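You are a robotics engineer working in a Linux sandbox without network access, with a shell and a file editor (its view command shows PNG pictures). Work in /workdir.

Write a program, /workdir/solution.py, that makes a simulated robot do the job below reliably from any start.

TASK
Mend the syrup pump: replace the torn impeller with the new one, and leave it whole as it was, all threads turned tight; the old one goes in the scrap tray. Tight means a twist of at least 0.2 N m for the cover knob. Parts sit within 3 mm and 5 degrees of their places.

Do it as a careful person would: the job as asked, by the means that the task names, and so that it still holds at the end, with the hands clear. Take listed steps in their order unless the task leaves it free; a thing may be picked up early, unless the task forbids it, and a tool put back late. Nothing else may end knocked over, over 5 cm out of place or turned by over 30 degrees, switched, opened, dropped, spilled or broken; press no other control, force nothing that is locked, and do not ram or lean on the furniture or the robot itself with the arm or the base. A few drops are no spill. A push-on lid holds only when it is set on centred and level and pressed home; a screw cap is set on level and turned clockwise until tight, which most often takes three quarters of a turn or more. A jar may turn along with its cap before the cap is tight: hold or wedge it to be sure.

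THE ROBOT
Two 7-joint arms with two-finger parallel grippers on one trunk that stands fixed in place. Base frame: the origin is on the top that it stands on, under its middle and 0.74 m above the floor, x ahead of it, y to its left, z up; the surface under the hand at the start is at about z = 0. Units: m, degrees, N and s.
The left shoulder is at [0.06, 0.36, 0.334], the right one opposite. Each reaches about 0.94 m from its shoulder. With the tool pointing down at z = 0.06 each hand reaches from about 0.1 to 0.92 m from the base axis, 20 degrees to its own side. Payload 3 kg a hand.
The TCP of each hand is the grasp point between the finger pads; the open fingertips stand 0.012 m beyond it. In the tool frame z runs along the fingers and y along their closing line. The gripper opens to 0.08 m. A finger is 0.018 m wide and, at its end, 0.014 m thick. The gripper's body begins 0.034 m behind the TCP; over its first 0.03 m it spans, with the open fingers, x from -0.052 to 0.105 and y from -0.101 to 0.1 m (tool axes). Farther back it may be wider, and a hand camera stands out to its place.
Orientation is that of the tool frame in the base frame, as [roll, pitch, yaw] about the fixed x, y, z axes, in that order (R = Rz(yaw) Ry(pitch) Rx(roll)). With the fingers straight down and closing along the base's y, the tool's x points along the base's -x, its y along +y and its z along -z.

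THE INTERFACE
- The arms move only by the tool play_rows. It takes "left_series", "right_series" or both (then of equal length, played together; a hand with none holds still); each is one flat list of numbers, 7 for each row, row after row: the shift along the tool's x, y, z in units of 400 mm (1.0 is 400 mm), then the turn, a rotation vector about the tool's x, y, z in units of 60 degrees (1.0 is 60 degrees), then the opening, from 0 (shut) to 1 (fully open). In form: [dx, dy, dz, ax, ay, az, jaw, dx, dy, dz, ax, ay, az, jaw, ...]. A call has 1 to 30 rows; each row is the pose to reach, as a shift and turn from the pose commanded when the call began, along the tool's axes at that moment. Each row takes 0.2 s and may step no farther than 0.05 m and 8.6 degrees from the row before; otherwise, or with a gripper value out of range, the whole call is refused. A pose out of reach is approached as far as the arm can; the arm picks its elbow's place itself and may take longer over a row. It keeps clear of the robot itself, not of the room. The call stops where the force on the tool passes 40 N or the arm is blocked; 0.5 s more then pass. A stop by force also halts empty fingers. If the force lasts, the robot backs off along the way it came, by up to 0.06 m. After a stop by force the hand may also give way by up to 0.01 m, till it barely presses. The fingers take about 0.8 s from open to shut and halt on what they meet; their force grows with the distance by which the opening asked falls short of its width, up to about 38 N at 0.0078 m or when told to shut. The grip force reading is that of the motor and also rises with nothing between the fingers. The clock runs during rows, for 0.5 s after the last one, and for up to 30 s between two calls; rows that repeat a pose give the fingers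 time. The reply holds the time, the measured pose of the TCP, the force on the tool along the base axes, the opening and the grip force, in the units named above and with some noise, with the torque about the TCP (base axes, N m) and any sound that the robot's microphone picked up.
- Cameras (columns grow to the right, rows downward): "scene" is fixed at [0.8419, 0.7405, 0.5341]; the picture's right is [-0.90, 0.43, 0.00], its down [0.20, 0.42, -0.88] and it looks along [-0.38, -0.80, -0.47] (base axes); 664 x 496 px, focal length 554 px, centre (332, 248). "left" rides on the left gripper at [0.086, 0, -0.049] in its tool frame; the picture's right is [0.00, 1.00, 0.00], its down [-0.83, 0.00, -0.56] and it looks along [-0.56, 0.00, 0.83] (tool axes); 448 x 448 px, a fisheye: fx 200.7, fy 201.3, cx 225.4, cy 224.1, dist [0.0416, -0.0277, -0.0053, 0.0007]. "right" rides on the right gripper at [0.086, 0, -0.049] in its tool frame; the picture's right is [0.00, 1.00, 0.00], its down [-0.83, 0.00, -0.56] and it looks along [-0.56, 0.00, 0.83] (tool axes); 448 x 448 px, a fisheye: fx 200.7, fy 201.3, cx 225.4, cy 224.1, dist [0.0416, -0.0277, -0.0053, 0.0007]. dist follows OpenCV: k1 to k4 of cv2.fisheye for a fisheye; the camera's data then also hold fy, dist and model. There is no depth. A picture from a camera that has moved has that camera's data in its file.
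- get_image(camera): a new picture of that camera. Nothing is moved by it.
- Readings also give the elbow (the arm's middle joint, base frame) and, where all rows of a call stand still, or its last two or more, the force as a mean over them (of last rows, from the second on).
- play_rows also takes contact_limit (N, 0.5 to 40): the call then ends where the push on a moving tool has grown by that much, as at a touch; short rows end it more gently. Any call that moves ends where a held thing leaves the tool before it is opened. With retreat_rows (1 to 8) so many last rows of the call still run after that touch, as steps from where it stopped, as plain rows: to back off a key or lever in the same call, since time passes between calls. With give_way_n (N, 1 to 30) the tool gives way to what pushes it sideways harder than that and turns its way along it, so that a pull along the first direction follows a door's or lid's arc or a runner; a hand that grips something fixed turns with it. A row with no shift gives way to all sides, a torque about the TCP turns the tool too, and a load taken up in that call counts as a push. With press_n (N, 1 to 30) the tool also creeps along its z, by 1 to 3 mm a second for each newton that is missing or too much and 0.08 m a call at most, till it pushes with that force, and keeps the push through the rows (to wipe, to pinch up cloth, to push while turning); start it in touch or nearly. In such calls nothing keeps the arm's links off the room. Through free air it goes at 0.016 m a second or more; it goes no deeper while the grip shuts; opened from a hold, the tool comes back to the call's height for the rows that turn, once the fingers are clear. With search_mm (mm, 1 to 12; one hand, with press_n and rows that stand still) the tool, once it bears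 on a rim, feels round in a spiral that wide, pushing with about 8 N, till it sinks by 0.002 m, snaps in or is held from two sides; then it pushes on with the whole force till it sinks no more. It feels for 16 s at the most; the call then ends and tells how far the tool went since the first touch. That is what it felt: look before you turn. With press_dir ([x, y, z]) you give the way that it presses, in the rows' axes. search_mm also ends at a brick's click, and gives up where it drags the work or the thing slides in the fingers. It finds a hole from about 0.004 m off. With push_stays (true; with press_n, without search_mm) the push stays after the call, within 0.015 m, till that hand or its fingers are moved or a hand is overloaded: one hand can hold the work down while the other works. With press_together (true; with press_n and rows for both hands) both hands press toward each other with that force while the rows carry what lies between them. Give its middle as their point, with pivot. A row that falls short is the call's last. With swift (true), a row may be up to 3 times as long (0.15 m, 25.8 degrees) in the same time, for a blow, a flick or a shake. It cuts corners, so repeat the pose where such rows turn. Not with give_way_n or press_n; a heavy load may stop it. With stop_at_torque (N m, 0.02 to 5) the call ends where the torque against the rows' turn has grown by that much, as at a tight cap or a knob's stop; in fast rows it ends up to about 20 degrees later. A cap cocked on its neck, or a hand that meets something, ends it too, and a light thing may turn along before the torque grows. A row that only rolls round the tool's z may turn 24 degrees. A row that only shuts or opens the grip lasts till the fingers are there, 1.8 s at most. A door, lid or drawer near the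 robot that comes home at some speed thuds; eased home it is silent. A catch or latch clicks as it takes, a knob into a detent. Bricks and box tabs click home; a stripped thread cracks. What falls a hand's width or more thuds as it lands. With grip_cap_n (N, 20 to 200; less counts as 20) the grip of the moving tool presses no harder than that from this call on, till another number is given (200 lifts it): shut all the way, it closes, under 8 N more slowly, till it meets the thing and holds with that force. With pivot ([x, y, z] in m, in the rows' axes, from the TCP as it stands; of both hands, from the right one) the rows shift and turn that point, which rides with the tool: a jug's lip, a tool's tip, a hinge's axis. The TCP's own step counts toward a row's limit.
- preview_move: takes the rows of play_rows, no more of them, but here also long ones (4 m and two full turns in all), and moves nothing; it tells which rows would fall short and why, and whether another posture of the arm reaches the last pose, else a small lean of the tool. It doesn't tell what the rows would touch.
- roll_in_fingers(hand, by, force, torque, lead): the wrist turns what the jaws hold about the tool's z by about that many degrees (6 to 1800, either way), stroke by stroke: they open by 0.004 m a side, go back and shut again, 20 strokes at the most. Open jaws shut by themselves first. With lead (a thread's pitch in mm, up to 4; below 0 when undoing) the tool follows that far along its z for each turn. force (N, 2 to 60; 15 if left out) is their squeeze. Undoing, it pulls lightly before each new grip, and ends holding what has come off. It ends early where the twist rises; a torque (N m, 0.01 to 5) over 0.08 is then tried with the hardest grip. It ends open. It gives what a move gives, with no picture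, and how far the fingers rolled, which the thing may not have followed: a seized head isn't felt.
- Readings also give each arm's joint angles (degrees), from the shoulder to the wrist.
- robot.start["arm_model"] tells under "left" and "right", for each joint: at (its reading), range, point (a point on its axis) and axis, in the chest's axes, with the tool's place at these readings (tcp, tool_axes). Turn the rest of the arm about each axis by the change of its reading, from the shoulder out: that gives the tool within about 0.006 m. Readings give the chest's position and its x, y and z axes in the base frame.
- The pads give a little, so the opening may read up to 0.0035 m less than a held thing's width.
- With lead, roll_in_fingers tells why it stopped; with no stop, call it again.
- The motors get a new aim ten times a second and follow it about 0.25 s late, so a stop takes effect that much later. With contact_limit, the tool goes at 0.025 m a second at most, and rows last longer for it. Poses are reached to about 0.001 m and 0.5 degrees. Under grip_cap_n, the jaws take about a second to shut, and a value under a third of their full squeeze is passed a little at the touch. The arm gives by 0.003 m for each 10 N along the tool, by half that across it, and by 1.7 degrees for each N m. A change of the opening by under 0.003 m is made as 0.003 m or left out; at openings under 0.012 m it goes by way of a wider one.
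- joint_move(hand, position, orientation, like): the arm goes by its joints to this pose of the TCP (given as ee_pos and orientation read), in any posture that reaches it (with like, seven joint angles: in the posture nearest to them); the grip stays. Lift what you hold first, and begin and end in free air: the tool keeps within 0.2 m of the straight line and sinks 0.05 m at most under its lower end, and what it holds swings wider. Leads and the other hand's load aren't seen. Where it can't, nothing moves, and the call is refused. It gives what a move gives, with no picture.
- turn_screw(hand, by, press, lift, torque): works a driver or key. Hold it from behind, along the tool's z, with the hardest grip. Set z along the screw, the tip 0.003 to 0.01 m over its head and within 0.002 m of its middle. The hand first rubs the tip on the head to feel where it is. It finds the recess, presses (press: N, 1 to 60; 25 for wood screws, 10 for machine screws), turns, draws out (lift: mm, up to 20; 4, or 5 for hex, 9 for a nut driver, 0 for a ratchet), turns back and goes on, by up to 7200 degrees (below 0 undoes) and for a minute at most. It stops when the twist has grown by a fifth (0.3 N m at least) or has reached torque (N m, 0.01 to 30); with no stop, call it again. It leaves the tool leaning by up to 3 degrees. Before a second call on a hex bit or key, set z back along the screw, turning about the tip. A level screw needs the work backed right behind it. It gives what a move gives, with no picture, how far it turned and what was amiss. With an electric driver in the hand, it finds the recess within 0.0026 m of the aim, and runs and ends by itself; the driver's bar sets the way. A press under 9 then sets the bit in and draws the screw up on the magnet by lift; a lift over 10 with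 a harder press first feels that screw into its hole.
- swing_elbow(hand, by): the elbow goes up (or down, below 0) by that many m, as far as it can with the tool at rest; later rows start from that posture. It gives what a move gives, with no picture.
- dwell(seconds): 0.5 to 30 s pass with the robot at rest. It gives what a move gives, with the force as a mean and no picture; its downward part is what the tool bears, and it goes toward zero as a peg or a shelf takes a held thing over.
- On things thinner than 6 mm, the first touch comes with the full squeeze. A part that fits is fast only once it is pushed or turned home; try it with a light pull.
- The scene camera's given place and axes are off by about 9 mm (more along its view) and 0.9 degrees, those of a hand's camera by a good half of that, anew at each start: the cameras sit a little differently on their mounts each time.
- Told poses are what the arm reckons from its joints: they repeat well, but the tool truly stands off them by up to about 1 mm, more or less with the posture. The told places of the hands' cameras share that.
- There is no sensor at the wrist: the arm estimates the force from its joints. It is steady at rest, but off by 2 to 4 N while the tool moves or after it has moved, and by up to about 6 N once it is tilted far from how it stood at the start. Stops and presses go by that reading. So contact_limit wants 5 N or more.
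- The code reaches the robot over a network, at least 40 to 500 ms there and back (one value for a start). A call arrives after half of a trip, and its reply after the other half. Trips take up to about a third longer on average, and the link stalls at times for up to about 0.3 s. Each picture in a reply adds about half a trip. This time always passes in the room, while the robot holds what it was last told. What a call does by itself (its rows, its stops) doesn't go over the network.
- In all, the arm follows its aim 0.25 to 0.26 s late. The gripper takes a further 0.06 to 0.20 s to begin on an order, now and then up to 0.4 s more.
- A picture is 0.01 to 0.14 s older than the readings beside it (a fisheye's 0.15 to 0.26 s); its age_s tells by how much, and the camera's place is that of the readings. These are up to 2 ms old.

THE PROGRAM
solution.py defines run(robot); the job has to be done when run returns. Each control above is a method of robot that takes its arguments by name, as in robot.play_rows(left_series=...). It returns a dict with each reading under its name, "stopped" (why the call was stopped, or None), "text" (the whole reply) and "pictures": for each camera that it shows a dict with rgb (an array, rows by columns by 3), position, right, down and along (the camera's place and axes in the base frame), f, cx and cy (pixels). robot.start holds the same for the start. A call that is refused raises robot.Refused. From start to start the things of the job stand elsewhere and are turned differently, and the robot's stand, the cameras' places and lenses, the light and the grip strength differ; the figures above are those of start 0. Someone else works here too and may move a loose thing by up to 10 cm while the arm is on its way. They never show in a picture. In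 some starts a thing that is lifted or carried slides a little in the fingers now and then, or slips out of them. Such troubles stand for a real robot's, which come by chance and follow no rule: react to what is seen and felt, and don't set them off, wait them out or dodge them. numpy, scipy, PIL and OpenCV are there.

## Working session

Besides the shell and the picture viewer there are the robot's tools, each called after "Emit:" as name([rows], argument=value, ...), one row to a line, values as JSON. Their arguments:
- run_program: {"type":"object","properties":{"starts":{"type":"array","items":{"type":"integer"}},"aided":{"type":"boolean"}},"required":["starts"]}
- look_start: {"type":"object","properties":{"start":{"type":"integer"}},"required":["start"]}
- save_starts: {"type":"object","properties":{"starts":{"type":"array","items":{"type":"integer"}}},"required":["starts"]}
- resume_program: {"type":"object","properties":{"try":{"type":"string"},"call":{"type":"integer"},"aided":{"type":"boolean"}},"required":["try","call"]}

Start 0 reads:
time: 0.0
left_ee_pos: [0.4163, 0.3401, 0.3514]
left_orientation: [180.0, 0.0, 180.0]
left_wrist_force: [0.0, 0.0, 0.0]
left_ft_torque: [0.01, 0.01, -0.01]
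left_gripper_width: 0.08
left_grip_force: 0.1
left_joint angles: [3.0, -35.3, 0.2, 149.4, 0.1, 65.9, 3.1]
left_elbow: [-0.055, 0.366, 0.64]
right_ee_pos: [0.629, -0.1717, 0.3788]
right_orientation: [-180.0, 0.0, 180.0]
right_wrist_force: [-0.1, -0.1, 0.2]
right_ft_torque: [0.01, -0.02, 0.0]
right_gripper_width: 0.08
right_grip_force: 0.0
right_joint angles: [13.3, 7.3, 5.3, 102.3, -0.7, 70.4, 18.8]
right_elbow: [0.177, -0.3251, 0.6369]
chest position: [-0.0001, -0.0, 0.3341]
chest axes: [[1.0, 0.0, 0.0], [0.0, 1.0, 0.0], [0.0, 0.0, 1.0]]
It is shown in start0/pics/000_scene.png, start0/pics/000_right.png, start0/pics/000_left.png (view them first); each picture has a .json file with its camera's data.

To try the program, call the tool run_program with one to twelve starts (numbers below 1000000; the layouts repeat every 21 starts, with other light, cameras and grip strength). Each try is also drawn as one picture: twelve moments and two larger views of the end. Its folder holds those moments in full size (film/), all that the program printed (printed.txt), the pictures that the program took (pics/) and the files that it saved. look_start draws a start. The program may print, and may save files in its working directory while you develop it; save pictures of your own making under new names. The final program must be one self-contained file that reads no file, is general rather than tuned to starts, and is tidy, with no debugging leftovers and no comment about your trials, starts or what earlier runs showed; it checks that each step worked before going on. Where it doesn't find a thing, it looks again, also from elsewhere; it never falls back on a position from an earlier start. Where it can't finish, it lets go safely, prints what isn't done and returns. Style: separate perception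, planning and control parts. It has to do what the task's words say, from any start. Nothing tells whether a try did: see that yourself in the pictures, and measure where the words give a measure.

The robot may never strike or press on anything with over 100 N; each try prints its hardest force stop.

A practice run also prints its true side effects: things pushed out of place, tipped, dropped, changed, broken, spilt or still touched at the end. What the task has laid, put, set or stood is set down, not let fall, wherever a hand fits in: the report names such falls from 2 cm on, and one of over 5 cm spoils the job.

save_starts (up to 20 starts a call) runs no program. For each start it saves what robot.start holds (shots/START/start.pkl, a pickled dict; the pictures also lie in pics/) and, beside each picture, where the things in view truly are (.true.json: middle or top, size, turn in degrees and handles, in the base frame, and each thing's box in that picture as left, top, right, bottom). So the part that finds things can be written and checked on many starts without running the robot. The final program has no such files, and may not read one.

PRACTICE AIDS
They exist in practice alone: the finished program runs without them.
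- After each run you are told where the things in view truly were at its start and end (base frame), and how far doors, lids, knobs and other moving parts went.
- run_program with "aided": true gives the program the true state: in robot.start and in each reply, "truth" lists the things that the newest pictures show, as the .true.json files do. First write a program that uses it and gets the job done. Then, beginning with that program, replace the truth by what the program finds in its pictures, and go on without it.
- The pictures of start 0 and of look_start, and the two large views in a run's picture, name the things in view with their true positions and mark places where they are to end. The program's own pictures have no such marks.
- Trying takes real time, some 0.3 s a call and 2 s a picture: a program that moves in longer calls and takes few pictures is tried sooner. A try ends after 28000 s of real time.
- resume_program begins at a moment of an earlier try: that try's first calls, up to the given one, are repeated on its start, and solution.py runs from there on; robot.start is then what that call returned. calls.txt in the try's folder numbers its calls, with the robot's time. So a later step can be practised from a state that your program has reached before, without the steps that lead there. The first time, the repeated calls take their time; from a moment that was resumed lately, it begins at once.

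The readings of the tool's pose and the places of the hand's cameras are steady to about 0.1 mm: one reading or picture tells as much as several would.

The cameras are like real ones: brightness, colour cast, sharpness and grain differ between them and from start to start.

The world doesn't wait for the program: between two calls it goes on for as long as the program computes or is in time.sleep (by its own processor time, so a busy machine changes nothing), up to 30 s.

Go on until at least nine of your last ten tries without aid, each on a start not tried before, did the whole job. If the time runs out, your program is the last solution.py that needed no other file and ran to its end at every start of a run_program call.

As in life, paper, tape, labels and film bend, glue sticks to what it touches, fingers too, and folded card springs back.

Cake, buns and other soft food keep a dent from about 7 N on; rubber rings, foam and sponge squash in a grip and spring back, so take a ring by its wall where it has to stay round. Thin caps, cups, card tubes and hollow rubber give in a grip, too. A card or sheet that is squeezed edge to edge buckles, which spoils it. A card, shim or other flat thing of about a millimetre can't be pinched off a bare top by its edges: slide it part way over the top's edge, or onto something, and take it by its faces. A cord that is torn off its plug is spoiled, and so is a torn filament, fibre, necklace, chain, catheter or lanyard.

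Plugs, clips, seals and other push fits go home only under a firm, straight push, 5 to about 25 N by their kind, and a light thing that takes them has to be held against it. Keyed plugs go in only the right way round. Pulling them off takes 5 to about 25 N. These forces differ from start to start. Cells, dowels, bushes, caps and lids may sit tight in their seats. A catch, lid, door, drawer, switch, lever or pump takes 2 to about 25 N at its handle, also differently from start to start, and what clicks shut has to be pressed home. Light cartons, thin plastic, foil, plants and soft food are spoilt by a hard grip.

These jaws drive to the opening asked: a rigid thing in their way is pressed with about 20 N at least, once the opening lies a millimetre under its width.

```bash
cd /workdir; ls -laR . | head -50; cat start0/pics/*.json; nproc; free -g; python3 -c "import cv2, numpy, scipy; print(cv2.__version__, numpy.__version__, scipy.__version__)"
```

```text
.:
total 16
drwxr-xr-x  4 agent agent 4096 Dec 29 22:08 .
drwxr-xr-x 22 root  root  4096 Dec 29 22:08 ..
drwxr-xr-x  2 agent agent 4096 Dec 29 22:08 pics
drwxr-xr-x  3 agent agent 4096 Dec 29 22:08 start0

./pics:
total 8
drwxr-xr-x 2 agent agent 4096 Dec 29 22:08 .
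drwxr-xr-x 4 agent agent 4096 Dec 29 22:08 ..

./start0:
total 12
drwxr-xr-x 3 agent agent 4096 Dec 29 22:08 .
drwxr-xr-x 4 agent agent 4096 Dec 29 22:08 ..
drwxr-xr-x 2 agent agent 4096 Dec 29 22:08 pics

./start0/pics:
total 1088
drwxr-xr-x 2 agent agent   4096 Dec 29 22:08 .
drwxr-xr-x 3 agent agent   4096 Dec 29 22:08 ..
-rw-r--r-- 1 agent agent    269 Jan  1  1970 000_left.json
-rw-r--r-- 1 agent agent 290802 Jan  1  1970 000_left.png
-rw-r--r-- 1 agent agent    274 Jan  1  1970 000_right.json
-rw-r--r-- 1 agent agent 252849 Jan  1  1970 000_right.png
-rw-r--r-- 1 agent agent    196 Jan  1  1970 000_scene.json
-rw-r--r-- 1 agent agent 546810 Jan  1  1970 000_scene.png
{"position": [0.3308, 0.3398, 0.4001], "right": [-0.001, 1.0, 0.0014], "down": [0.8269, -0.0, 0.5623], "along": [0.5623, 0.0017, -0.8269], "f": 200.7, "cx": 225.4, "cy": 224.1, "fy": 201.3, "dist": [0.0416, -0.0277, -0.0053, 0.0007], "model": "fisheye", "age_s": 0.195}{"position": [0.5435, -0.1714, 0.4282], "right": [-0.0006, 1.0, 0.0015], "down": [0.8269, -0.0003, 0.5623], "along": [0.5623, 0.0016, -0.8269], "f": 200.7, "cx": 225.4, "cy": 224.1, "fy": 201.3, "dist": [0.0416, -0.0277, -0.0053, 0.0007], "model": "fisheye", "age_s": 0.245}{"position": [0.8419, 0.7405, 0.5341], "right": [-0.9036, 0.4284, 0.0], "down": [0.2014, 0.4247, -0.8826], "along": [-0.3781, -0.7976, -0.47], "f": 554.2, "cx": 332.0, "cy": 248.0, "age_s": 0.036}2
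               total        used        free      shared  buff/cache   available
Mem:               3           0           3           0           0           3
Swap:              0           0           0
4.12.0 2.3.5 1.16.1
```

View /workdir/start0/pics/000_scene.png

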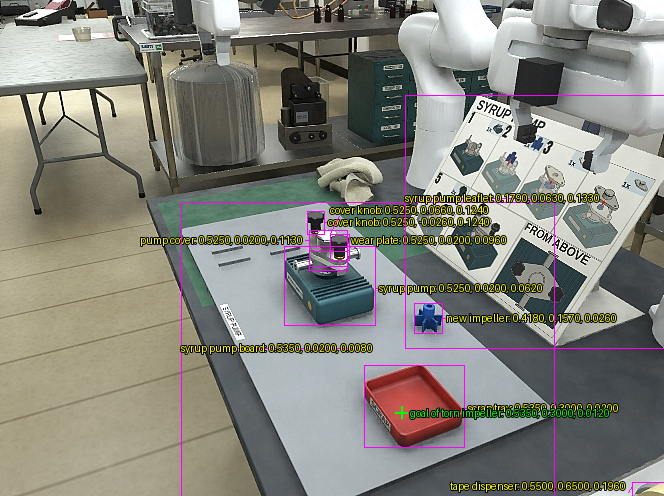

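View /workdir/start0/pics/000_right.png

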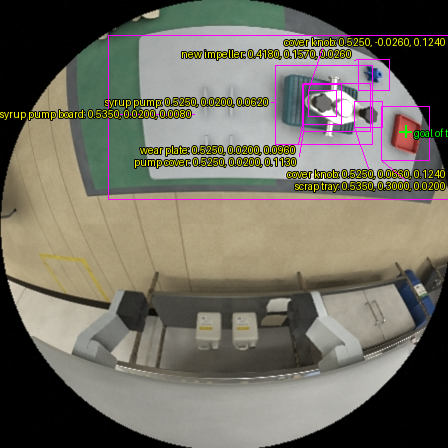

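View /workdir/start0/pics/000_left.png

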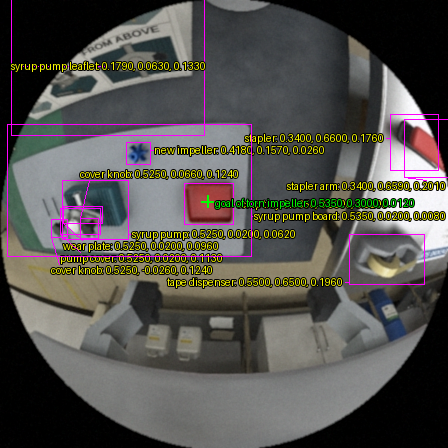

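Emit:
save_starts(starts=[0,1,2,3,4,5,6,7,8,9,10,11,12,13,14,15,16,17,18,19])

```text
shots/0: start.pkl, pics/000_scene.true.json, pics/000_right.true.json, pics/000_left.true.json
shots/1: start.pkl, pics/000_scene.true.json, pics/000_right.true.json, pics/000_left.true.json
shots/2: start.pkl, pics/000_scene.true.json, pics/000_right.true.json, pics/000_left.true.json
shots/3: start.pkl, pics/000_scene.true.json, pics/000_right.true.json, pics/000_left.true.json
shots/4: start.pkl, pics/000_scene.true.json, pics/000_right.true.json, pics/000_left.true.json
shots/5: start.pkl, pics/000_scene.true.json, pics/000_right.true.json, pics/000_left.true.json
shots/6: start.pkl, pics/000_scene.true.json, pics/000_right.true.json, pics/000_left.true.json
shots/7: start.pkl, pics/000_scene.true.json, pics/000_right.true.json, pics/000_left.true.json
shots/8: start.pkl, pics/000_scene.true.json, pics/000_right.true.json, pics/000_left.true.json
shots/9: start.pkl, pics/000_scene.true.json, pics/000_right.true.json, pics/000_left.true.json
shots/10: start.pkl, pics/000_scene.true.json, pics/000_right.true.json, pics/000_left.true.json
shots/11: start.pkl, pics/000_scene.true.json, pics/000_right.true.json, pics/000_left.true.json
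shots/12: start.pkl, pics/000_scene.true.json, pics/000_right.true.json, pics/000_left.true.json
shots/13: start.pkl, pics/000_scene.true.json, pics/000_right.true.json, pics/000_left.true.json
shots/14: start.pkl, pics/000_scene.true.json, pics/000_right.true.json, pics/000_left.true.json
shots/15: start.pkl, pics/000_scene.true.json, pics/000_right.true.json, pics/000_left.true.json
shots/16: start.pkl, pics/000_scene.true.json, pics/000_right.true.json, pics/000_left.true.json
shots/17: start.pkl, pics/000_scene.true.json, pics/000_right.true.json, pics/000_left.true.json
shots/18: start.pkl, pics/000_scene.true.json, pics/000_right.true.json, pics/000_left.true.json
shots/19: start.pkl, pics/000_scene.true.json, pics/000_right.true.json, pics/000_left.true.json
```

```bash
cd /workdir; ls shots/0 shots/0/pics; cat shots/0/pics/000_scene.true.json; echo; python3 -c "
import pickle
d=pickle.load(open('shots/0/start.pkl','rb'))
for k,v in d.items():
    if k=='pictures':
        for c,p in v.items(): print(c,{a:(b if a!='rgb' else b.shape) for a,b in p.items()})
    else: print(k,repr(v))
"
```

```text
shots/0:
pics
start.pkl

shots/0/pics:
000_left.json
000_left.png
000_left.true.json
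000_right.json
000_right.png
000_right.true.json
000_scene.json
000_scene.png
000_scene.true.json
{"time_s": 0.0, "things": [{"name": "new impeller", "centre": [0.418, 0.157, 0.026], "size": [0.042, 0.037, 0.036], "yaw": 37.0, "tilt": 0, "foot_top_z": [0.008, 0.044], "box": [414, 303, 442, 333]}, {"name": "wear plate", "centre": [0.525, 0.02, 0.096], "size": [0.116, 0.058, 0.008], "yaw": 90.0, "tilt": 0, "foot_top_z": [0.092, 0.1], "box": [309, 251, 347, 270]}, {"name": "pump cover", "centre": [0.525, 0.02, 0.113], "size": [0.116, 0.058, 0.026], "yaw": 90.0, "tilt": 0, "foot_top_z": [0.1, 0.126], "box": [309, 230, 347, 266]}, {"name": "cover knob", "centre": [0.525, -0.026, 0.124], "size": [0.028, 0.028, 0.032], "yaw": 90.0, "tilt": 0, "foot_top_z": [0.108, 0.14], "box": [307, 211, 324, 234]}, {"name": "cover knob", "centre": [0.525, 0.066, 0.124], "size": [0.028, 0.028, 0.032], "yaw": 90.0, "tilt": 0, "foot_top_z": [0.108, 0.14], "box": [330, 234, 349, 260]}, {"name": "scrap tray", "top": [0.535, 0.3, 0.012], "size": [0.094, 0.084], "yaw": 90.0}, {"name": "scrap tray", "centre": [0.535, 0.3, 0.02], "size": [0.1, 0.09, 0.024], "yaw": 90.0, "tilt": 0, "foot_top_z": [0.008, 0.032], "box": [364, 365, 464, 447]}, {"name": "stapler arm", "centre": [0.34, 0.659, 0.201], "handles": [[0.347, 0.699, 0.216]], "moves": "turns", "axis": [-0.98, 0.17, 0.0], "pivot": [0.33, 0.602, 0.184], "now": -0.0, "shut_open": [0.0, 9.0]}, {"name": "stapler", "centre": [0.34, 0.66, 0.176], "size": [0.15, 0.038, 0.032], "yaw": -100.0, "tilt": 0, "foot_top_z": [0.16, 0.192]}, {"name": "tape dispenser", "centre": [0.55, 0.65, 0.196], "size": [0.15, 0.058, 0.072], "yaw": -90.0, "tilt": 0, "foot_top_z": [0.16, 0.232], "box": [632, 482, 664, 496]}, {"name": "syrup pump", "centre": [0.525, 0.02, 0.062],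 "size": [0.15, 0.11, 0.108], "yaw": 90.0, "tilt": 0, "foot_top_z": [0.008, 0.116], "box": [284, 246, 375, 325]}, {"name": "syrup pump board", "centre": [0.535, 0.02, 0.008], "size": [0.72, 0.33, 0.015], "yaw": 90.0, "tilt": 0, "foot_top_z": [0.0, 0.015], "box": [181, 202, 554, 496]}, {"name": "syrup pump leaflet", "centre": [0.179, 0.063, 0.133], "size": [0.42, 0.193, 0.265], "yaw": 90.0, "tilt": 0, "foot_top_z": [0.0, 0.265], "box": [405, 95, 664, 348]}]}
stopped None
text 'time: 0.0\nleft_ee_pos: [0.4163, 0.3401, 0.3514]\nleft_orientation: [180.0, 0.0, 180.0]\nleft_wrist_force: [0.0, 0.0, 0.0]\nleft_ft_torque: [0.01, 0.01, -0.01]\nleft_gripper_width: 0.08\nleft_grip_force: 0.1\nleft_joint angles: [3.0, -35.3, 0.2, 149.4, 0.1, 65.9, 3.1]\nleft_elbow: [-0.055, 0.366, 0.64]\nright_ee_pos: [0.629, -0.1717, 0.3788]\nright_orientation: [-180.0, 0.0, 180.0]\nright_wrist_force: [-0.1, -0.1, 0.2]\nright_ft_torque: [0.01, -0.02, 0.0]\nright_gripper_width: 0.08\nright_grip_force: 0.0\nright_joint angles: [13.3, 7.3, 5.3, 102.3, -0.7, 70.4, 18.8]\nright_elbow: [0.177, -0.3251, 0.6369]\nchest position: [-0.0001, -0.0, 0.3341]\nchest axes: [[1.0, 0.0, 0.0], [0.0, 1.0, 0.0], [0.0, 0.0, 1.0]]'
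time 0.0
left_ee_pos [0.4163, 0.3401, 0.3514]
left_orientation [180.0, 0.0, 180.0]
left_wrist_force [0.0, 0.0, 0.0]
left_ft_torque [0.01, 0.01, -0.01]
left_gripper_width 0.08
left_grip_force 0.1
left_joint angles [3.0, -35.3, 0.2, 149.4, 0.1, 65.9, 3.1]
left_elbow [-0.055, 0.366, 0.64]
right_ee_pos [0.629, -0.1717, 0.3788]
right_orientation [-180.0, 0.0, 180.0]
right_wrist_force [-0.1, -0.1, 0.2]
right_ft_torque [0.01, -0.02, 0.0]
right_gripper_width 0.08
right_grip_force 0.0
right_joint angles [13.3, 7.3, 5.3, 102.3, -0.7, 70.4, 18.8]
right_elbow [0.177, -0.3251, 0.6369]
chest position [-0.0001, -0.0, 0.3341]
chest axes [[1.0, 0.0, 0.0], [0.0, 1.0, 0.0], [0.0, 0.0, 1.0]]
scene {'position': array([0.8419, 0.7405, 0.5341]), 'right': array([-0.9036,  0.4284,  0.    ]), 'down': array([ 0.2014,  0.4247, -0.8826]), 'along': array([-0.3781, -0.7976, -0.47  ]), 'f': 554.2, 'cx': 332.0, 'cy': 248.0, 'age_s': 0.036, 'rgb': (496, 664, 3)}
right {'position': array([ 0.5435, -0.1714,  0.4282]), 'right': array([-6.0e-04,  1.0e+00,  1.5e-03]), 'down': array([ 8.269e-01, -3.000e-04,  5.623e-01]), 'along': array([ 0.5623,  0.0016, -0.8269]), 'f': 200.7, 'cx': 225.4, 'cy': 224.1, 'fy': 201.3, 'dist': array([ 0.0416, -0.0277, -0.0053,  0.0007]), 'model': 'fisheye', 'age_s': 0.245, 'rgb': (448, 448, 3)}
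left {'position': array([0.3308, 0.3398, 0.4001]), 'right': array([-0.001 ,  1.    ,  0.0014]), 'down': array([ 0.8269, -0.    ,  0.5623]), 'along': array([ 0.5623,  0.0017, -0.8269]), 'f': 200.7, 'cx': 225.4, 'cy': 224.1, 'fy': 201.3, 'dist': array([ 0.0416, -0.0277, -0.0053,  0.0007]), 'model': 'fisheye', 'age_s': 0.195, 'rgb': (448, 448, 3)}
arm_model {'left': {'at': [3.0, -35.32, 0.22, 149.38, 0.12, 65.94, 3.14], 'range': [[-164.0, 164.0], [-99.0, 99.0], [-164.0, 164.0], [6.0, 174.0], [-164.0, 164.0], [-33.0, 179.0], [-209.0, 119.0]], 'point': [[0.06, 0.36, 0.0], [0.06, 0.36, 0.0], [-0.1225, 0.3696, 0.2579], [-0.0553, 0.3657, 0.3056], [0.3284, 0.3446, 0.2244], [0.3284, 0.3446, 0.2244], [0.4163, 0.3398, 0.1174]], 'axis': [[0.0, 0.0, -1.0], [0.0523, 0.9986, 0.0], [0.5774, -0.0303, -0.8159], [0.0554, 0.9985, 0.0022], [-0.9118, 0.0497, 0.4076], [0.0545, 0.9985, 0.0002], [-0.0001, -0.0002, 1.0]], 'slides': [False, False, False, False, False, False, False], 'tcp': [0.4163, 0.3399, 0.0174], 'tool_axes': [[-1.0, -0.0003, -0.0001], [-0.0003, 1.0, 0.0002], [0.0001, 0.0002, -1.0]]}, 'right': {'at': [13.28, 7.34, 5.33, 102.29, -0.71, 70.41, 18.8], 'range': [[-164.0, 164.0], [-99.0, 99.0], [-164.0, 164.0], [6.0, 174.0], [-164.0, 164.0], [-33.0, 179.0], [-209.0, 119.0]], 'point': [[0.06, -0.36, 0.0], [0.06, -0.36, 0.0], [0.0993, -0.3507, 0.3134], [0.1768, -0.3246, 0.3029], [0.5458, -0.2, 0.2518], [0.5458, -0.2, 0.2518], [0.6291, -0.1716, 0.1448]], 'axis': [[0.0, 0.0, 1.0], [-0.2297, 0.9733, 0.0], [0.1244, 0.0294, 0.9918], [-0.3183, 0.9479, 0.0119], [0.8918, 0.3037, -0.3355], [-0.3223, 0.9467, 0.0003], [-0.0002, 0.0002, -1.0]], 'slides': [False, False, False, False, False, False, False], 'tcp': [0.6291, -0.1716, 0.0448], 'tool_axes': [[-1.0, 0.0001, 0.0002], [0.0001, 1.0, 0.0002],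 [-0.0002, 0.0002, -1.0]]}}
```

Emit:
save_starts(starts=[20,21,22,42])

```text
shots/20: start.pkl, pics/000_scene.true.json, pics/000_right.true.json, pics/000_left.true.json
shots/21: start.pkl, pics/000_scene.true.json, pics/000_right.true.json, pics/000_left.true.json
shots/22: start.pkl, pics/000_scene.true.json, pics/000_right.true.json, pics/000_left.true.json
shots/42: start.pkl, pics/000_scene.true.json, pics/000_right.true.json, pics/000_left.true.json
```

```bash
cd /workdir; python3 -c "
import pickle,json,glob
for s in list(range(23))+[42]:
    d=pickle.load(open(f'shots/{s}/start.pkl','rb'))
    seen={}
    for c in ['scene','left','right']:
        for t in json.load(open(f'shots/{s}/pics/000_{c}.true.json'))['things']:
            seen[(t['name'],tuple(t.get('centre',t.get('top'))))]=t
    print('==',s,d['left_ee_pos'],d['left_orientation'],d['right_ee_pos'],d['right_orientation'],'chest',d['chest position'],'cam',d['pictures']['scene']['position'],d['pictures']['scene']['f'], d['pictures']['scene']['rgb'].shape)
    for k,t in seen.items():
        if 'size' in t and 'centre' in t: print('   ',t['name'],t['centre'],t['size'],t['yaw'])
" > layouts.txt; head -150 layouts.txt
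```

```text
== 0 [0.4163, 0.3401, 0.3514] [180.0, 0.0, 180.0] [0.629, -0.1717, 0.3788] [-180.0, 0.0, 180.0] chest [-0.0001, -0.0, 0.3341] cam [0.8419 0.7405 0.5341] 554.2 (496, 664, 3)
    new impeller [0.418, 0.157, 0.026] [0.042, 0.037, 0.036] 37.0
    wear plate [0.525, 0.02, 0.096] [0.116, 0.058, 0.008] 90.0
    pump cover [0.525, 0.02, 0.113] [0.116, 0.058, 0.026] 90.0
    cover knob [0.525, -0.026, 0.124] [0.028, 0.028, 0.032] 90.0
    cover knob [0.525, 0.066, 0.124] [0.028, 0.028, 0.032] 90.0
    scrap tray [0.535, 0.3, 0.02] [0.1, 0.09, 0.024] 90.0
    stapler [0.34, 0.66, 0.176] [0.15, 0.038, 0.032] -100.0
    tape dispenser [0.55, 0.65, 0.196] [0.15, 0.058, 0.072] -90.0
    syrup pump [0.525, 0.02, 0.062] [0.15, 0.11, 0.108] 90.0
    syrup pump board [0.535, 0.02, 0.008] [0.72, 0.33, 0.015] 90.0
    syrup pump leaflet [0.179, 0.063, 0.133] [0.42, 0.193, 0.265] 90.0
== 1 [0.4225, 0.3072, 0.3455] [180.0, 0.0, -179.9] [0.6684, -0.1799, 0.3771] [-180.0, 0.0, 180.0] chest [0.0001, -0.0, 0.3339] cam [0.7212 0.8337 0.4451] 571.7 (496, 664, 3)
    new impeller [0.398, 0.136, 0.026] [0.042, 0.037, 0.036] 39.0
    wear plate [0.525, 0.02, 0.096] [0.116, 0.058, 0.008] 90.0
    pump cover [0.525, 0.02, 0.113] [0.116, 0.058, 0.026] 90.0
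    cover knob [0.525, -0.026, 0.124] [0.028, 0.028, 0.032] 90.0
    cover knob [0.525, 0.066, 0.124] [0.028, 0.028, 0.032] 90.0
    scrap tray [0.535, 0.3, 0.02] [0.1, 0.09, 0.024] 90.0
    stapler [0.34, 0.66, 0.176] [0.15, 0.038, 0.032] -100.0
    tape dispenser [0.55, 0.65, 0.196] [0.15, 0.058, 0.072] -90.0
    syrup pump leaflet [0.199, 0.067, 0.133] [0.42, 0.193, 0.265] 101.0
    syrup pump [0.525, 0.02, 0.062] [0.15, 0.11, 0.108] 90.0
    syrup pump board [0.535, 0.02, 0.008] [0.72, 0.33, 0.015] 90.0
== 2 [0.4844, 0.4008, 0.3586] [180.0, 0.0, 180.0] [0.6176, -0.1601, 0.3393] [180.0, 0.0, 179.9] chest [-0.0, -0.0001, 0.334] cam [ 0.8701 -0.5656  0.5133] 679.6 (496, 664, 3)
    new impeller [0.409, 0.25, 0.026] [0.042, 0.037, 0.036] 173.0
    wear plate [0.525, 0.02, 0.096] [0.116, 0.058, 0.008] 90.0
    pump cover [0.525, 0.02, 0.113] [0.116, 0.058, 0.026] 90.0
    cover knob [0.525, -0.026, 0.124] [0.028, 0.028, 0.032] 90.0
    cover knob [0.525, 0.066, 0.124] [0.028, 0.028, 0.032] 90.0
    tape dispenser [0.55, 0.65, 0.196] [0.15, 0.058, 0.072] -90.0
    stapler [0.34, 0.66, 0.176] [0.15, 0.038, 0.032] -100.0
    scrap tray [0.535, 0.3, 0.02] [0.1, 0.09, 0.024] 90.0
    syrup pump [0.525, 0.02, 0.062] [0.15, 0.11, 0.108] 90.0
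    syrup pump board [0.535, 0.02, 0.008] [0.72, 0.33, 0.015] 90.0
== 3 [0.5163, 0.2513, 0.3922] [-180.0, 0.0, -180.0] [0.633, -0.2194, 0.3968] [180.0, -0.1, 179.9] chest [-0.0001, -0.0001, 0.3341] cam [1.0551 0.9968 0.6086] 681.4 (496, 664, 3)
    new impeller [0.431, -0.006, 0.026] [0.042, 0.037, 0.036] 106.0
    wear plate [0.525, 0.02, 0.096] [0.116, 0.058, 0.008] 90.0
    pump cover [0.525, 0.02, 0.113] [0.116, 0.058, 0.026] 90.0
    cover knob [0.525, -0.026, 0.124] [0.028, 0.028, 0.032] 90.0
    cover knob [0.525, 0.066, 0.124] [0.028, 0.028, 0.032] 90.0
    scrap tray [0.535, 0.3, 0.02] [0.1, 0.09, 0.024] 90.0
    syrup pump [0.525, 0.02, 0.062] [0.15, 0.11, 0.108] 90.0
== 4 [0.4779, 0.2655, 0.3177] [180.0, -0.1, -180.0] [0.6512, -0.2177, 0.3537] [179.9, 0.1, -180.0] chest [0.0, -0.0002, 0.334] cam [0.9803 0.6751 0.4562] 569.0 (496, 664, 3)
    new impeller [0.397, 0.07, 0.026] [0.042, 0.037, 0.036] -118.0
    wear plate [0.525, 0.02, 0.096] [0.116, 0.058, 0.008] 90.0
    pump cover [0.525, 0.02, 0.113] [0.116, 0.058, 0.026] 90.0
    cover knob [0.525, -0.026, 0.124] [0.028, 0.028, 0.032] 90.0
    cover knob [0.525, 0.066, 0.124] [0.028, 0.028, 0.032] 90.0
    scrap tray [0.535, 0.3, 0.02] [0.1, 0.09, 0.024] 90.0
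    syrup pump [0.525, 0.02, 0.062] [0.15, 0.11, 0.108] 90.0
    syrup pump board [0.535, 0.02, 0.008] [0.72, 0.33, 0.015] 90.0
    syrup pump leaflet [0.203, 0.07, 0.133] [0.42, 0.193, 0.265] 91.0
    tape dispenser [0.55, 0.65, 0.196] [0.15, 0.058, 0.072] -90.0
    stapler [0.34, 0.66, 0.176] [0.15, 0.038, 0.032] -100.0
== 5 [0.569, 0.314, 0.3619] [-180.0, 0.0, -180.0] [0.5237, -0.1175, 0.3361] [180.0, 0.0, 179.9] chest [0.0, -0.0, 0.3342] cam [1.1821 1.0894 0.3864] 681.4 (496, 664, 3)
    new impeller [0.561, 0.172, 0.026] [0.042, 0.037, 0.036] -45.0
    wear plate [0.525, 0.02, 0.096] [0.116, 0.058, 0.008] 90.0
    pump cover [0.525, 0.02, 0.113] [0.116, 0.058, 0.026] 90.0
    cover knob [0.525, -0.026, 0.124] [0.028, 0.028, 0.032] 90.0
    cover knob [0.525, 0.066, 0.124] [0.028, 0.028, 0.032] 90.0
    syrup pump [0.525, 0.02, 0.062] [0.15, 0.11, 0.108] 90.0
    scrap tray [0.535, 0.3, 0.02] [0.1, 0.09, 0.024] 90.0
    syrup pump board [0.535, 0.02, 0.008] [0.72, 0.33, 0.015] 90.0
    tape dispenser [0.55, 0.65, 0.196] [0.15, 0.058, 0.072] -90.0
    syrup pump leaflet [0.205, 0.003, 0.133] [0.42, 0.193, 0.265] 84.0
    stapler [0.34, 0.66, 0.176] [0.15, 0.038, 0.032] -100.0
== 6 [0.5128, 0.3474, 0.3464] [180.0, 0.0, -180.0] [0.5597, -0.1187, 0.3612] [-180.0, 0.0, -180.0] chest [-0.0, -0.0001, 0.3342] cam [0.9863 0.7288 0.4   ] 605.4 (496, 664, 3)
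    new impeller [0.426, 0.162, 0.026] [0.042, 0.037, 0.036] -69.0
    wear plate [0.525, 0.02, 0.096] [0.116, 0.058, 0.008] 90.0
    pump cover [0.525, 0.02, 0.113] [0.116, 0.058, 0.026] 90.0
    cover knob [0.525, -0.026, 0.124] [0.028, 0.028, 0.032] 90.0
    cover knob [0.525, 0.066, 0.124] [0.028, 0.028, 0.032] 90.0
    scrap tray [0.535, 0.3, 0.02] [0.1, 0.09, 0.024] 90.0
    tape dispenser [0.55, 0.65, 0.196] [0.15, 0.058, 0.072] -90.0
    syrup pump [0.525, 0.02, 0.062] [0.15, 0.11, 0.108] 90.0
    syrup pump board [0.535, 0.02, 0.008] [0.72, 0.33, 0.015] 90.0
    stapler [0.34, 0.66, 0.176] [0.15, 0.038, 0.032] -100.0
== 7 [0.4923, 0.2914, 0.3722] [-180.0, 0.0, -180.0] [0.6271, -0.2857, 0.3744] [-180.0, 0.0, 180.0] chest [0.0001, 0.0001, 0.3339] cam [ 1.0745 -0.5362  0.3458] 681.4 (496, 664, 3)
    new impeller [0.371, -0.074, 0.026] [0.042, 0.037, 0.036] 159.0
    wear plate [0.475, -0.03, 0.096] [0.116, 0.058, 0.008] 90.0
    pump cover [0.475, -0.03, 0.113] [0.116, 0.058, 0.026] 90.0
    cover knob [0.475, -0.076, 0.124] [0.028, 0.028, 0.032] 90.0
    cover knob [0.475, 0.016, 0.124] [0.028, 0.028, 0.032] 90.0
    scrap tray [0.485, 0.25, 0.02] [0.1, 0.09, 0.024] 90.0
    tape dispenser [0.5, 0.6, 0.196] [0.15, 0.058, 0.072] -90.0
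    stapler [0.29, 0.61, 0.176] [0.15, 0.038, 0.032] -100.0
== 8 [0.5132, 0.3382, 0.3262] [-180.0, 0.0, 179.9] [0.6613, -0.2137, 0.3455] [-180.0, 0.0, -180.0] chest [0.0, 0.0001, 0.3339] cam [0.9912 1.0574 0.5873] 681.4 (496, 664, 3)
    new impeller [0.403, 0.097, 0.026] [0.042, 0.037, 0.036] -2.0
    wear plate [0.475, -0.03, 0.096] [0.116, 0.058, 0.008] 90.0
    pump cover [0.475, -0.03, 0.113] [0.116, 0.058, 0.026] 90.0
    cover knob [0.475, -0.076, 0.124] [0.028, 0.028, 0.032] 90.0
    cover knob [0.475, 0.016, 0.124] [0.028, 0.028, 0.032] 90.0
    tape dispenser [0.5, 0.6, 0.196] [0.15, 0.058, 0.072] -90.0
    scrap tray [0.485, 0.25, 0.02] [0.1, 0.09, 0.024] 90.0
    syrup pump [0.475, -0.03, 0.062] [0.15, 0.11, 0.108] 90.0
    syrup pump board [0.485, -0.03, 0.008] [0.72, 0.33, 0.015] 90.0
== 9 [0.441, 0.3259, 0.3546] [-180.0, 0.0, -180.0] [0.681, -0.1356, 0.3657] [180.0, 0.0, -180.0] chest [-0.0003, -0.0001, 0.3341] cam [ 0.8203 -0.6391  0.3879] 681.4 (496, 664, 3)
    new impeller [0.423, 0.132, 0.026] [0.042, 0.037, 0.036] -52.0
    wear plate [0.525, 0.02, 0.096] [0.116, 0.058, 0.008] 90.0
    pump cover [0.525, 0.02, 0.113] [0.116, 0.058, 0.026] 90.0
    cover knob [0.525, -0.026, 0.124] [0.028, 0.028, 0.032] 90.0
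    cover knob [0.525, 0.066, 0.124] [0.028, 0.028, 0.032] 90.0
    scrap tray [0.48, 0.266, 0.02] [0.1, 0.09, 0.024] -85.0
    stapler [0.34, 0.66, 0.176] [0.15, 0.038, 0.032] -100.0
    tape dispenser [0.55, 0.65, 0.196] [0.15, 0.058, 0.072] -90.0
    syrup pump [0.525, 0.02, 0.062] [0.15, 0.11, 0.108] 90.0
    syrup pump board [0.535, 0.02, 0.008] [0.72, 0.33, 0.015] 90.0
== 10 [0.4433, 0.2906, 0.3495] [-180.0, -0.1, -179.9] [0.649, -0.144, 0.3645] [-180.0, 0.2, -179.8] chest [-0.0001, 0.0001, 0.3341] cam [1.0311 0.6594 0.4561] 593.2 (496, 664, 3)
    new impeller [0.424, -0.019, 0.026] [0.042, 0.037, 0.036] 164.0
    wear plate [0.525, 0.02, 0.096] [0.116, 0.058, 0.008] 90.0
    pump cover [0.525, 0.02, 0.113] [0.116, 0.058, 0.026] 90.0
    cover knob [0.525, -0.026, 0.124] [0.028, 0.028, 0.032] 90.0
    cover knob [0.525, 0.066, 0.124] [0.028, 0.028, 0.032] 90.0
    scrap tray [0.535, 0.3, 0.02] [0.1, 0.09, 0.024] 90.0
    syrup pump [0.525, 0.02, 0.062] [0.15, 0.11, 0.108] 90.0
    stapler [0.34, 0.66, 0.176] [0.15, 0.038, 0.032] -100.0
    syrup pump board [0.535, 0.02, 0.008] [0.72, 0.33, 0.015] 90.0
    tape dispenser [0.55, 0.65, 0.196] [0.15, 0.058, 0.072] -90.0
    syrup pump leaflet [0.2, 0.066, 0.133] [0.42, 0.193, 0.265] 92.0
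== 11 [0.5005, 0.2272, 0.311] [180.0, 0.0, 180.0] [0.5715, -0.1638, 0.3965] [-180.0, 0.0, -180.0] chest [-0.0, 0.0002, 0.3342] cam [0.8607 0.7462 0.414 ] 609.7 (496, 664, 3)
    new impeller [0.385, -0.026, 0.026] [0.042, 0.037, 0.036] -88.0
    wear plate [0.475, -0.03, 0.096] [0.116, 0.058, 0.008] 90.0
    pump cover [0.475, -0.03, 0.113] [0.116, 0.058, 0.026] 90.0
    cover knob [0.475, -0.076, 0.124] [0.028, 0.028, 0.032] 90.0
    cover knob [0.475, 0.016, 0.124] [0.028, 0.028, 0.032] 90.0
    scrap tray [0.485, 0.25, 0.02] [0.1, 0.09, 0.024] 90.0
    syrup pump [0.475, -0.03, 0.062] [0.15, 0.11, 0.108] 90.0
    tape dispenser [0.5, 0.6, 0.196] [0.15, 0.058, 0.072] -90.0
    syrup pump board [0.485, -0.03, 0.008] [0.72, 0.33, 0.015] 90.0
== 12 [0.4862, 0.1854, 0.3785] [-180.0, 0.0, -180.0] [0.4898, -0.1985, 0.4032] [180.0, -0.1, 180.0] chest [-0.0001, -0.0, 0.334] cam [ 0.9967 -0.6481  0.4317] 681.4 (496, 664, 3)
    new impeller [0.617, 0.013, 0.026] [0.042, 0.037, 0.036] 90.0
    wear plate [0.525, -0.03, 0.096] [0.116, 0.058, 0.008] 90.0
    pump cover [0.525, -0.03, 0.113] [0.116, 0.058, 0.026] 90.0
    cover knob [0.525, -0.076, 0.124] [0.028, 0.028, 0.032] 90.0
    cover knob [0.525, 0.016, 0.124] [0.028, 0.028, 0.032] 90.0
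    scrap tray [0.535, 0.25, 0.02] [0.1, 0.09, 0.024] 90.0
    syrup pump [0.525, -0.03, 0.062] [0.15, 0.11, 0.108] 90.0
    syrup pump leaflet [0.235, -0.055, 0.133] [0.42, 0.193, 0.265] 93.0
    syrup pump board [0.535, -0.03, 0.008] [0.72, 0.33, 0.015] 90.0
== 13 [0.4847, 0.3802, 0.331] [-180.0, 0.0, -180.0] [0.6108, -0.1624, 0.3185] [180.0, 0.0, -180.0] chest [-0.0001, -0.0001, 0.334] cam [1.3386 0.8935 0.5277] 681.4 (496, 664, 3)
    new impeller [0.391, 0.191, 0.026] [0.042, 0.037, 0.036] -67.0
    wear plate [0.525, 0.02, 0.096] [0.116, 0.058, 0.008] 90.0
    pump cover [0.525, 0.02, 0.113] [0.116, 0.058, 0.026] 90.0
    cover knob [0.525, -0.026, 0.124] [0.028, 0.028, 0.032] 90.0
    cover knob [0.525, 0.066, 0.124] [0.028, 0.028, 0.032] 90.0
    tape dispenser [0.55, 0.65, 0.196] [0.15, 0.058, 0.072] -90.0
    scrap tray [0.535, 0.3, 0.02] [0.1, 0.09, 0.024] 90.0
    stapler [0.34, 0.66, 0.176] [0.15, 0.038, 0.032] -100.0
    syrup pump [0.525, 0.02, 0.062] [0.15, 0.11, 0.108] 90.0
```

```bash
cd /workdir; mkdir -p v; python3 -c "
import cv2,numpy as np
for k in range(4):
    ims=[cv2.imread(f'shots/{s}/pics/000_scene.png') for s in range(k*6,min(k*6+6,23))]
    while len(ims)<6: ims.append(ims[0]*0)
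    ims=[cv2.resize(i,(664,496)) for i in ims]
    cv2.imwrite(f'v/m{k}.png',np.vstack([np.hstack(ims[:3]),np.hstack(ims[3:])]))
im=cv2.imread('shots/0/pics/000_scene.png')
cv2.imwrite('v/z.png',cv2.resize(im[80:400,260:664],None,fx=4,fy=4,interpolation=cv2.INTER_CUBIC))
"
```

```text
(no output)
```

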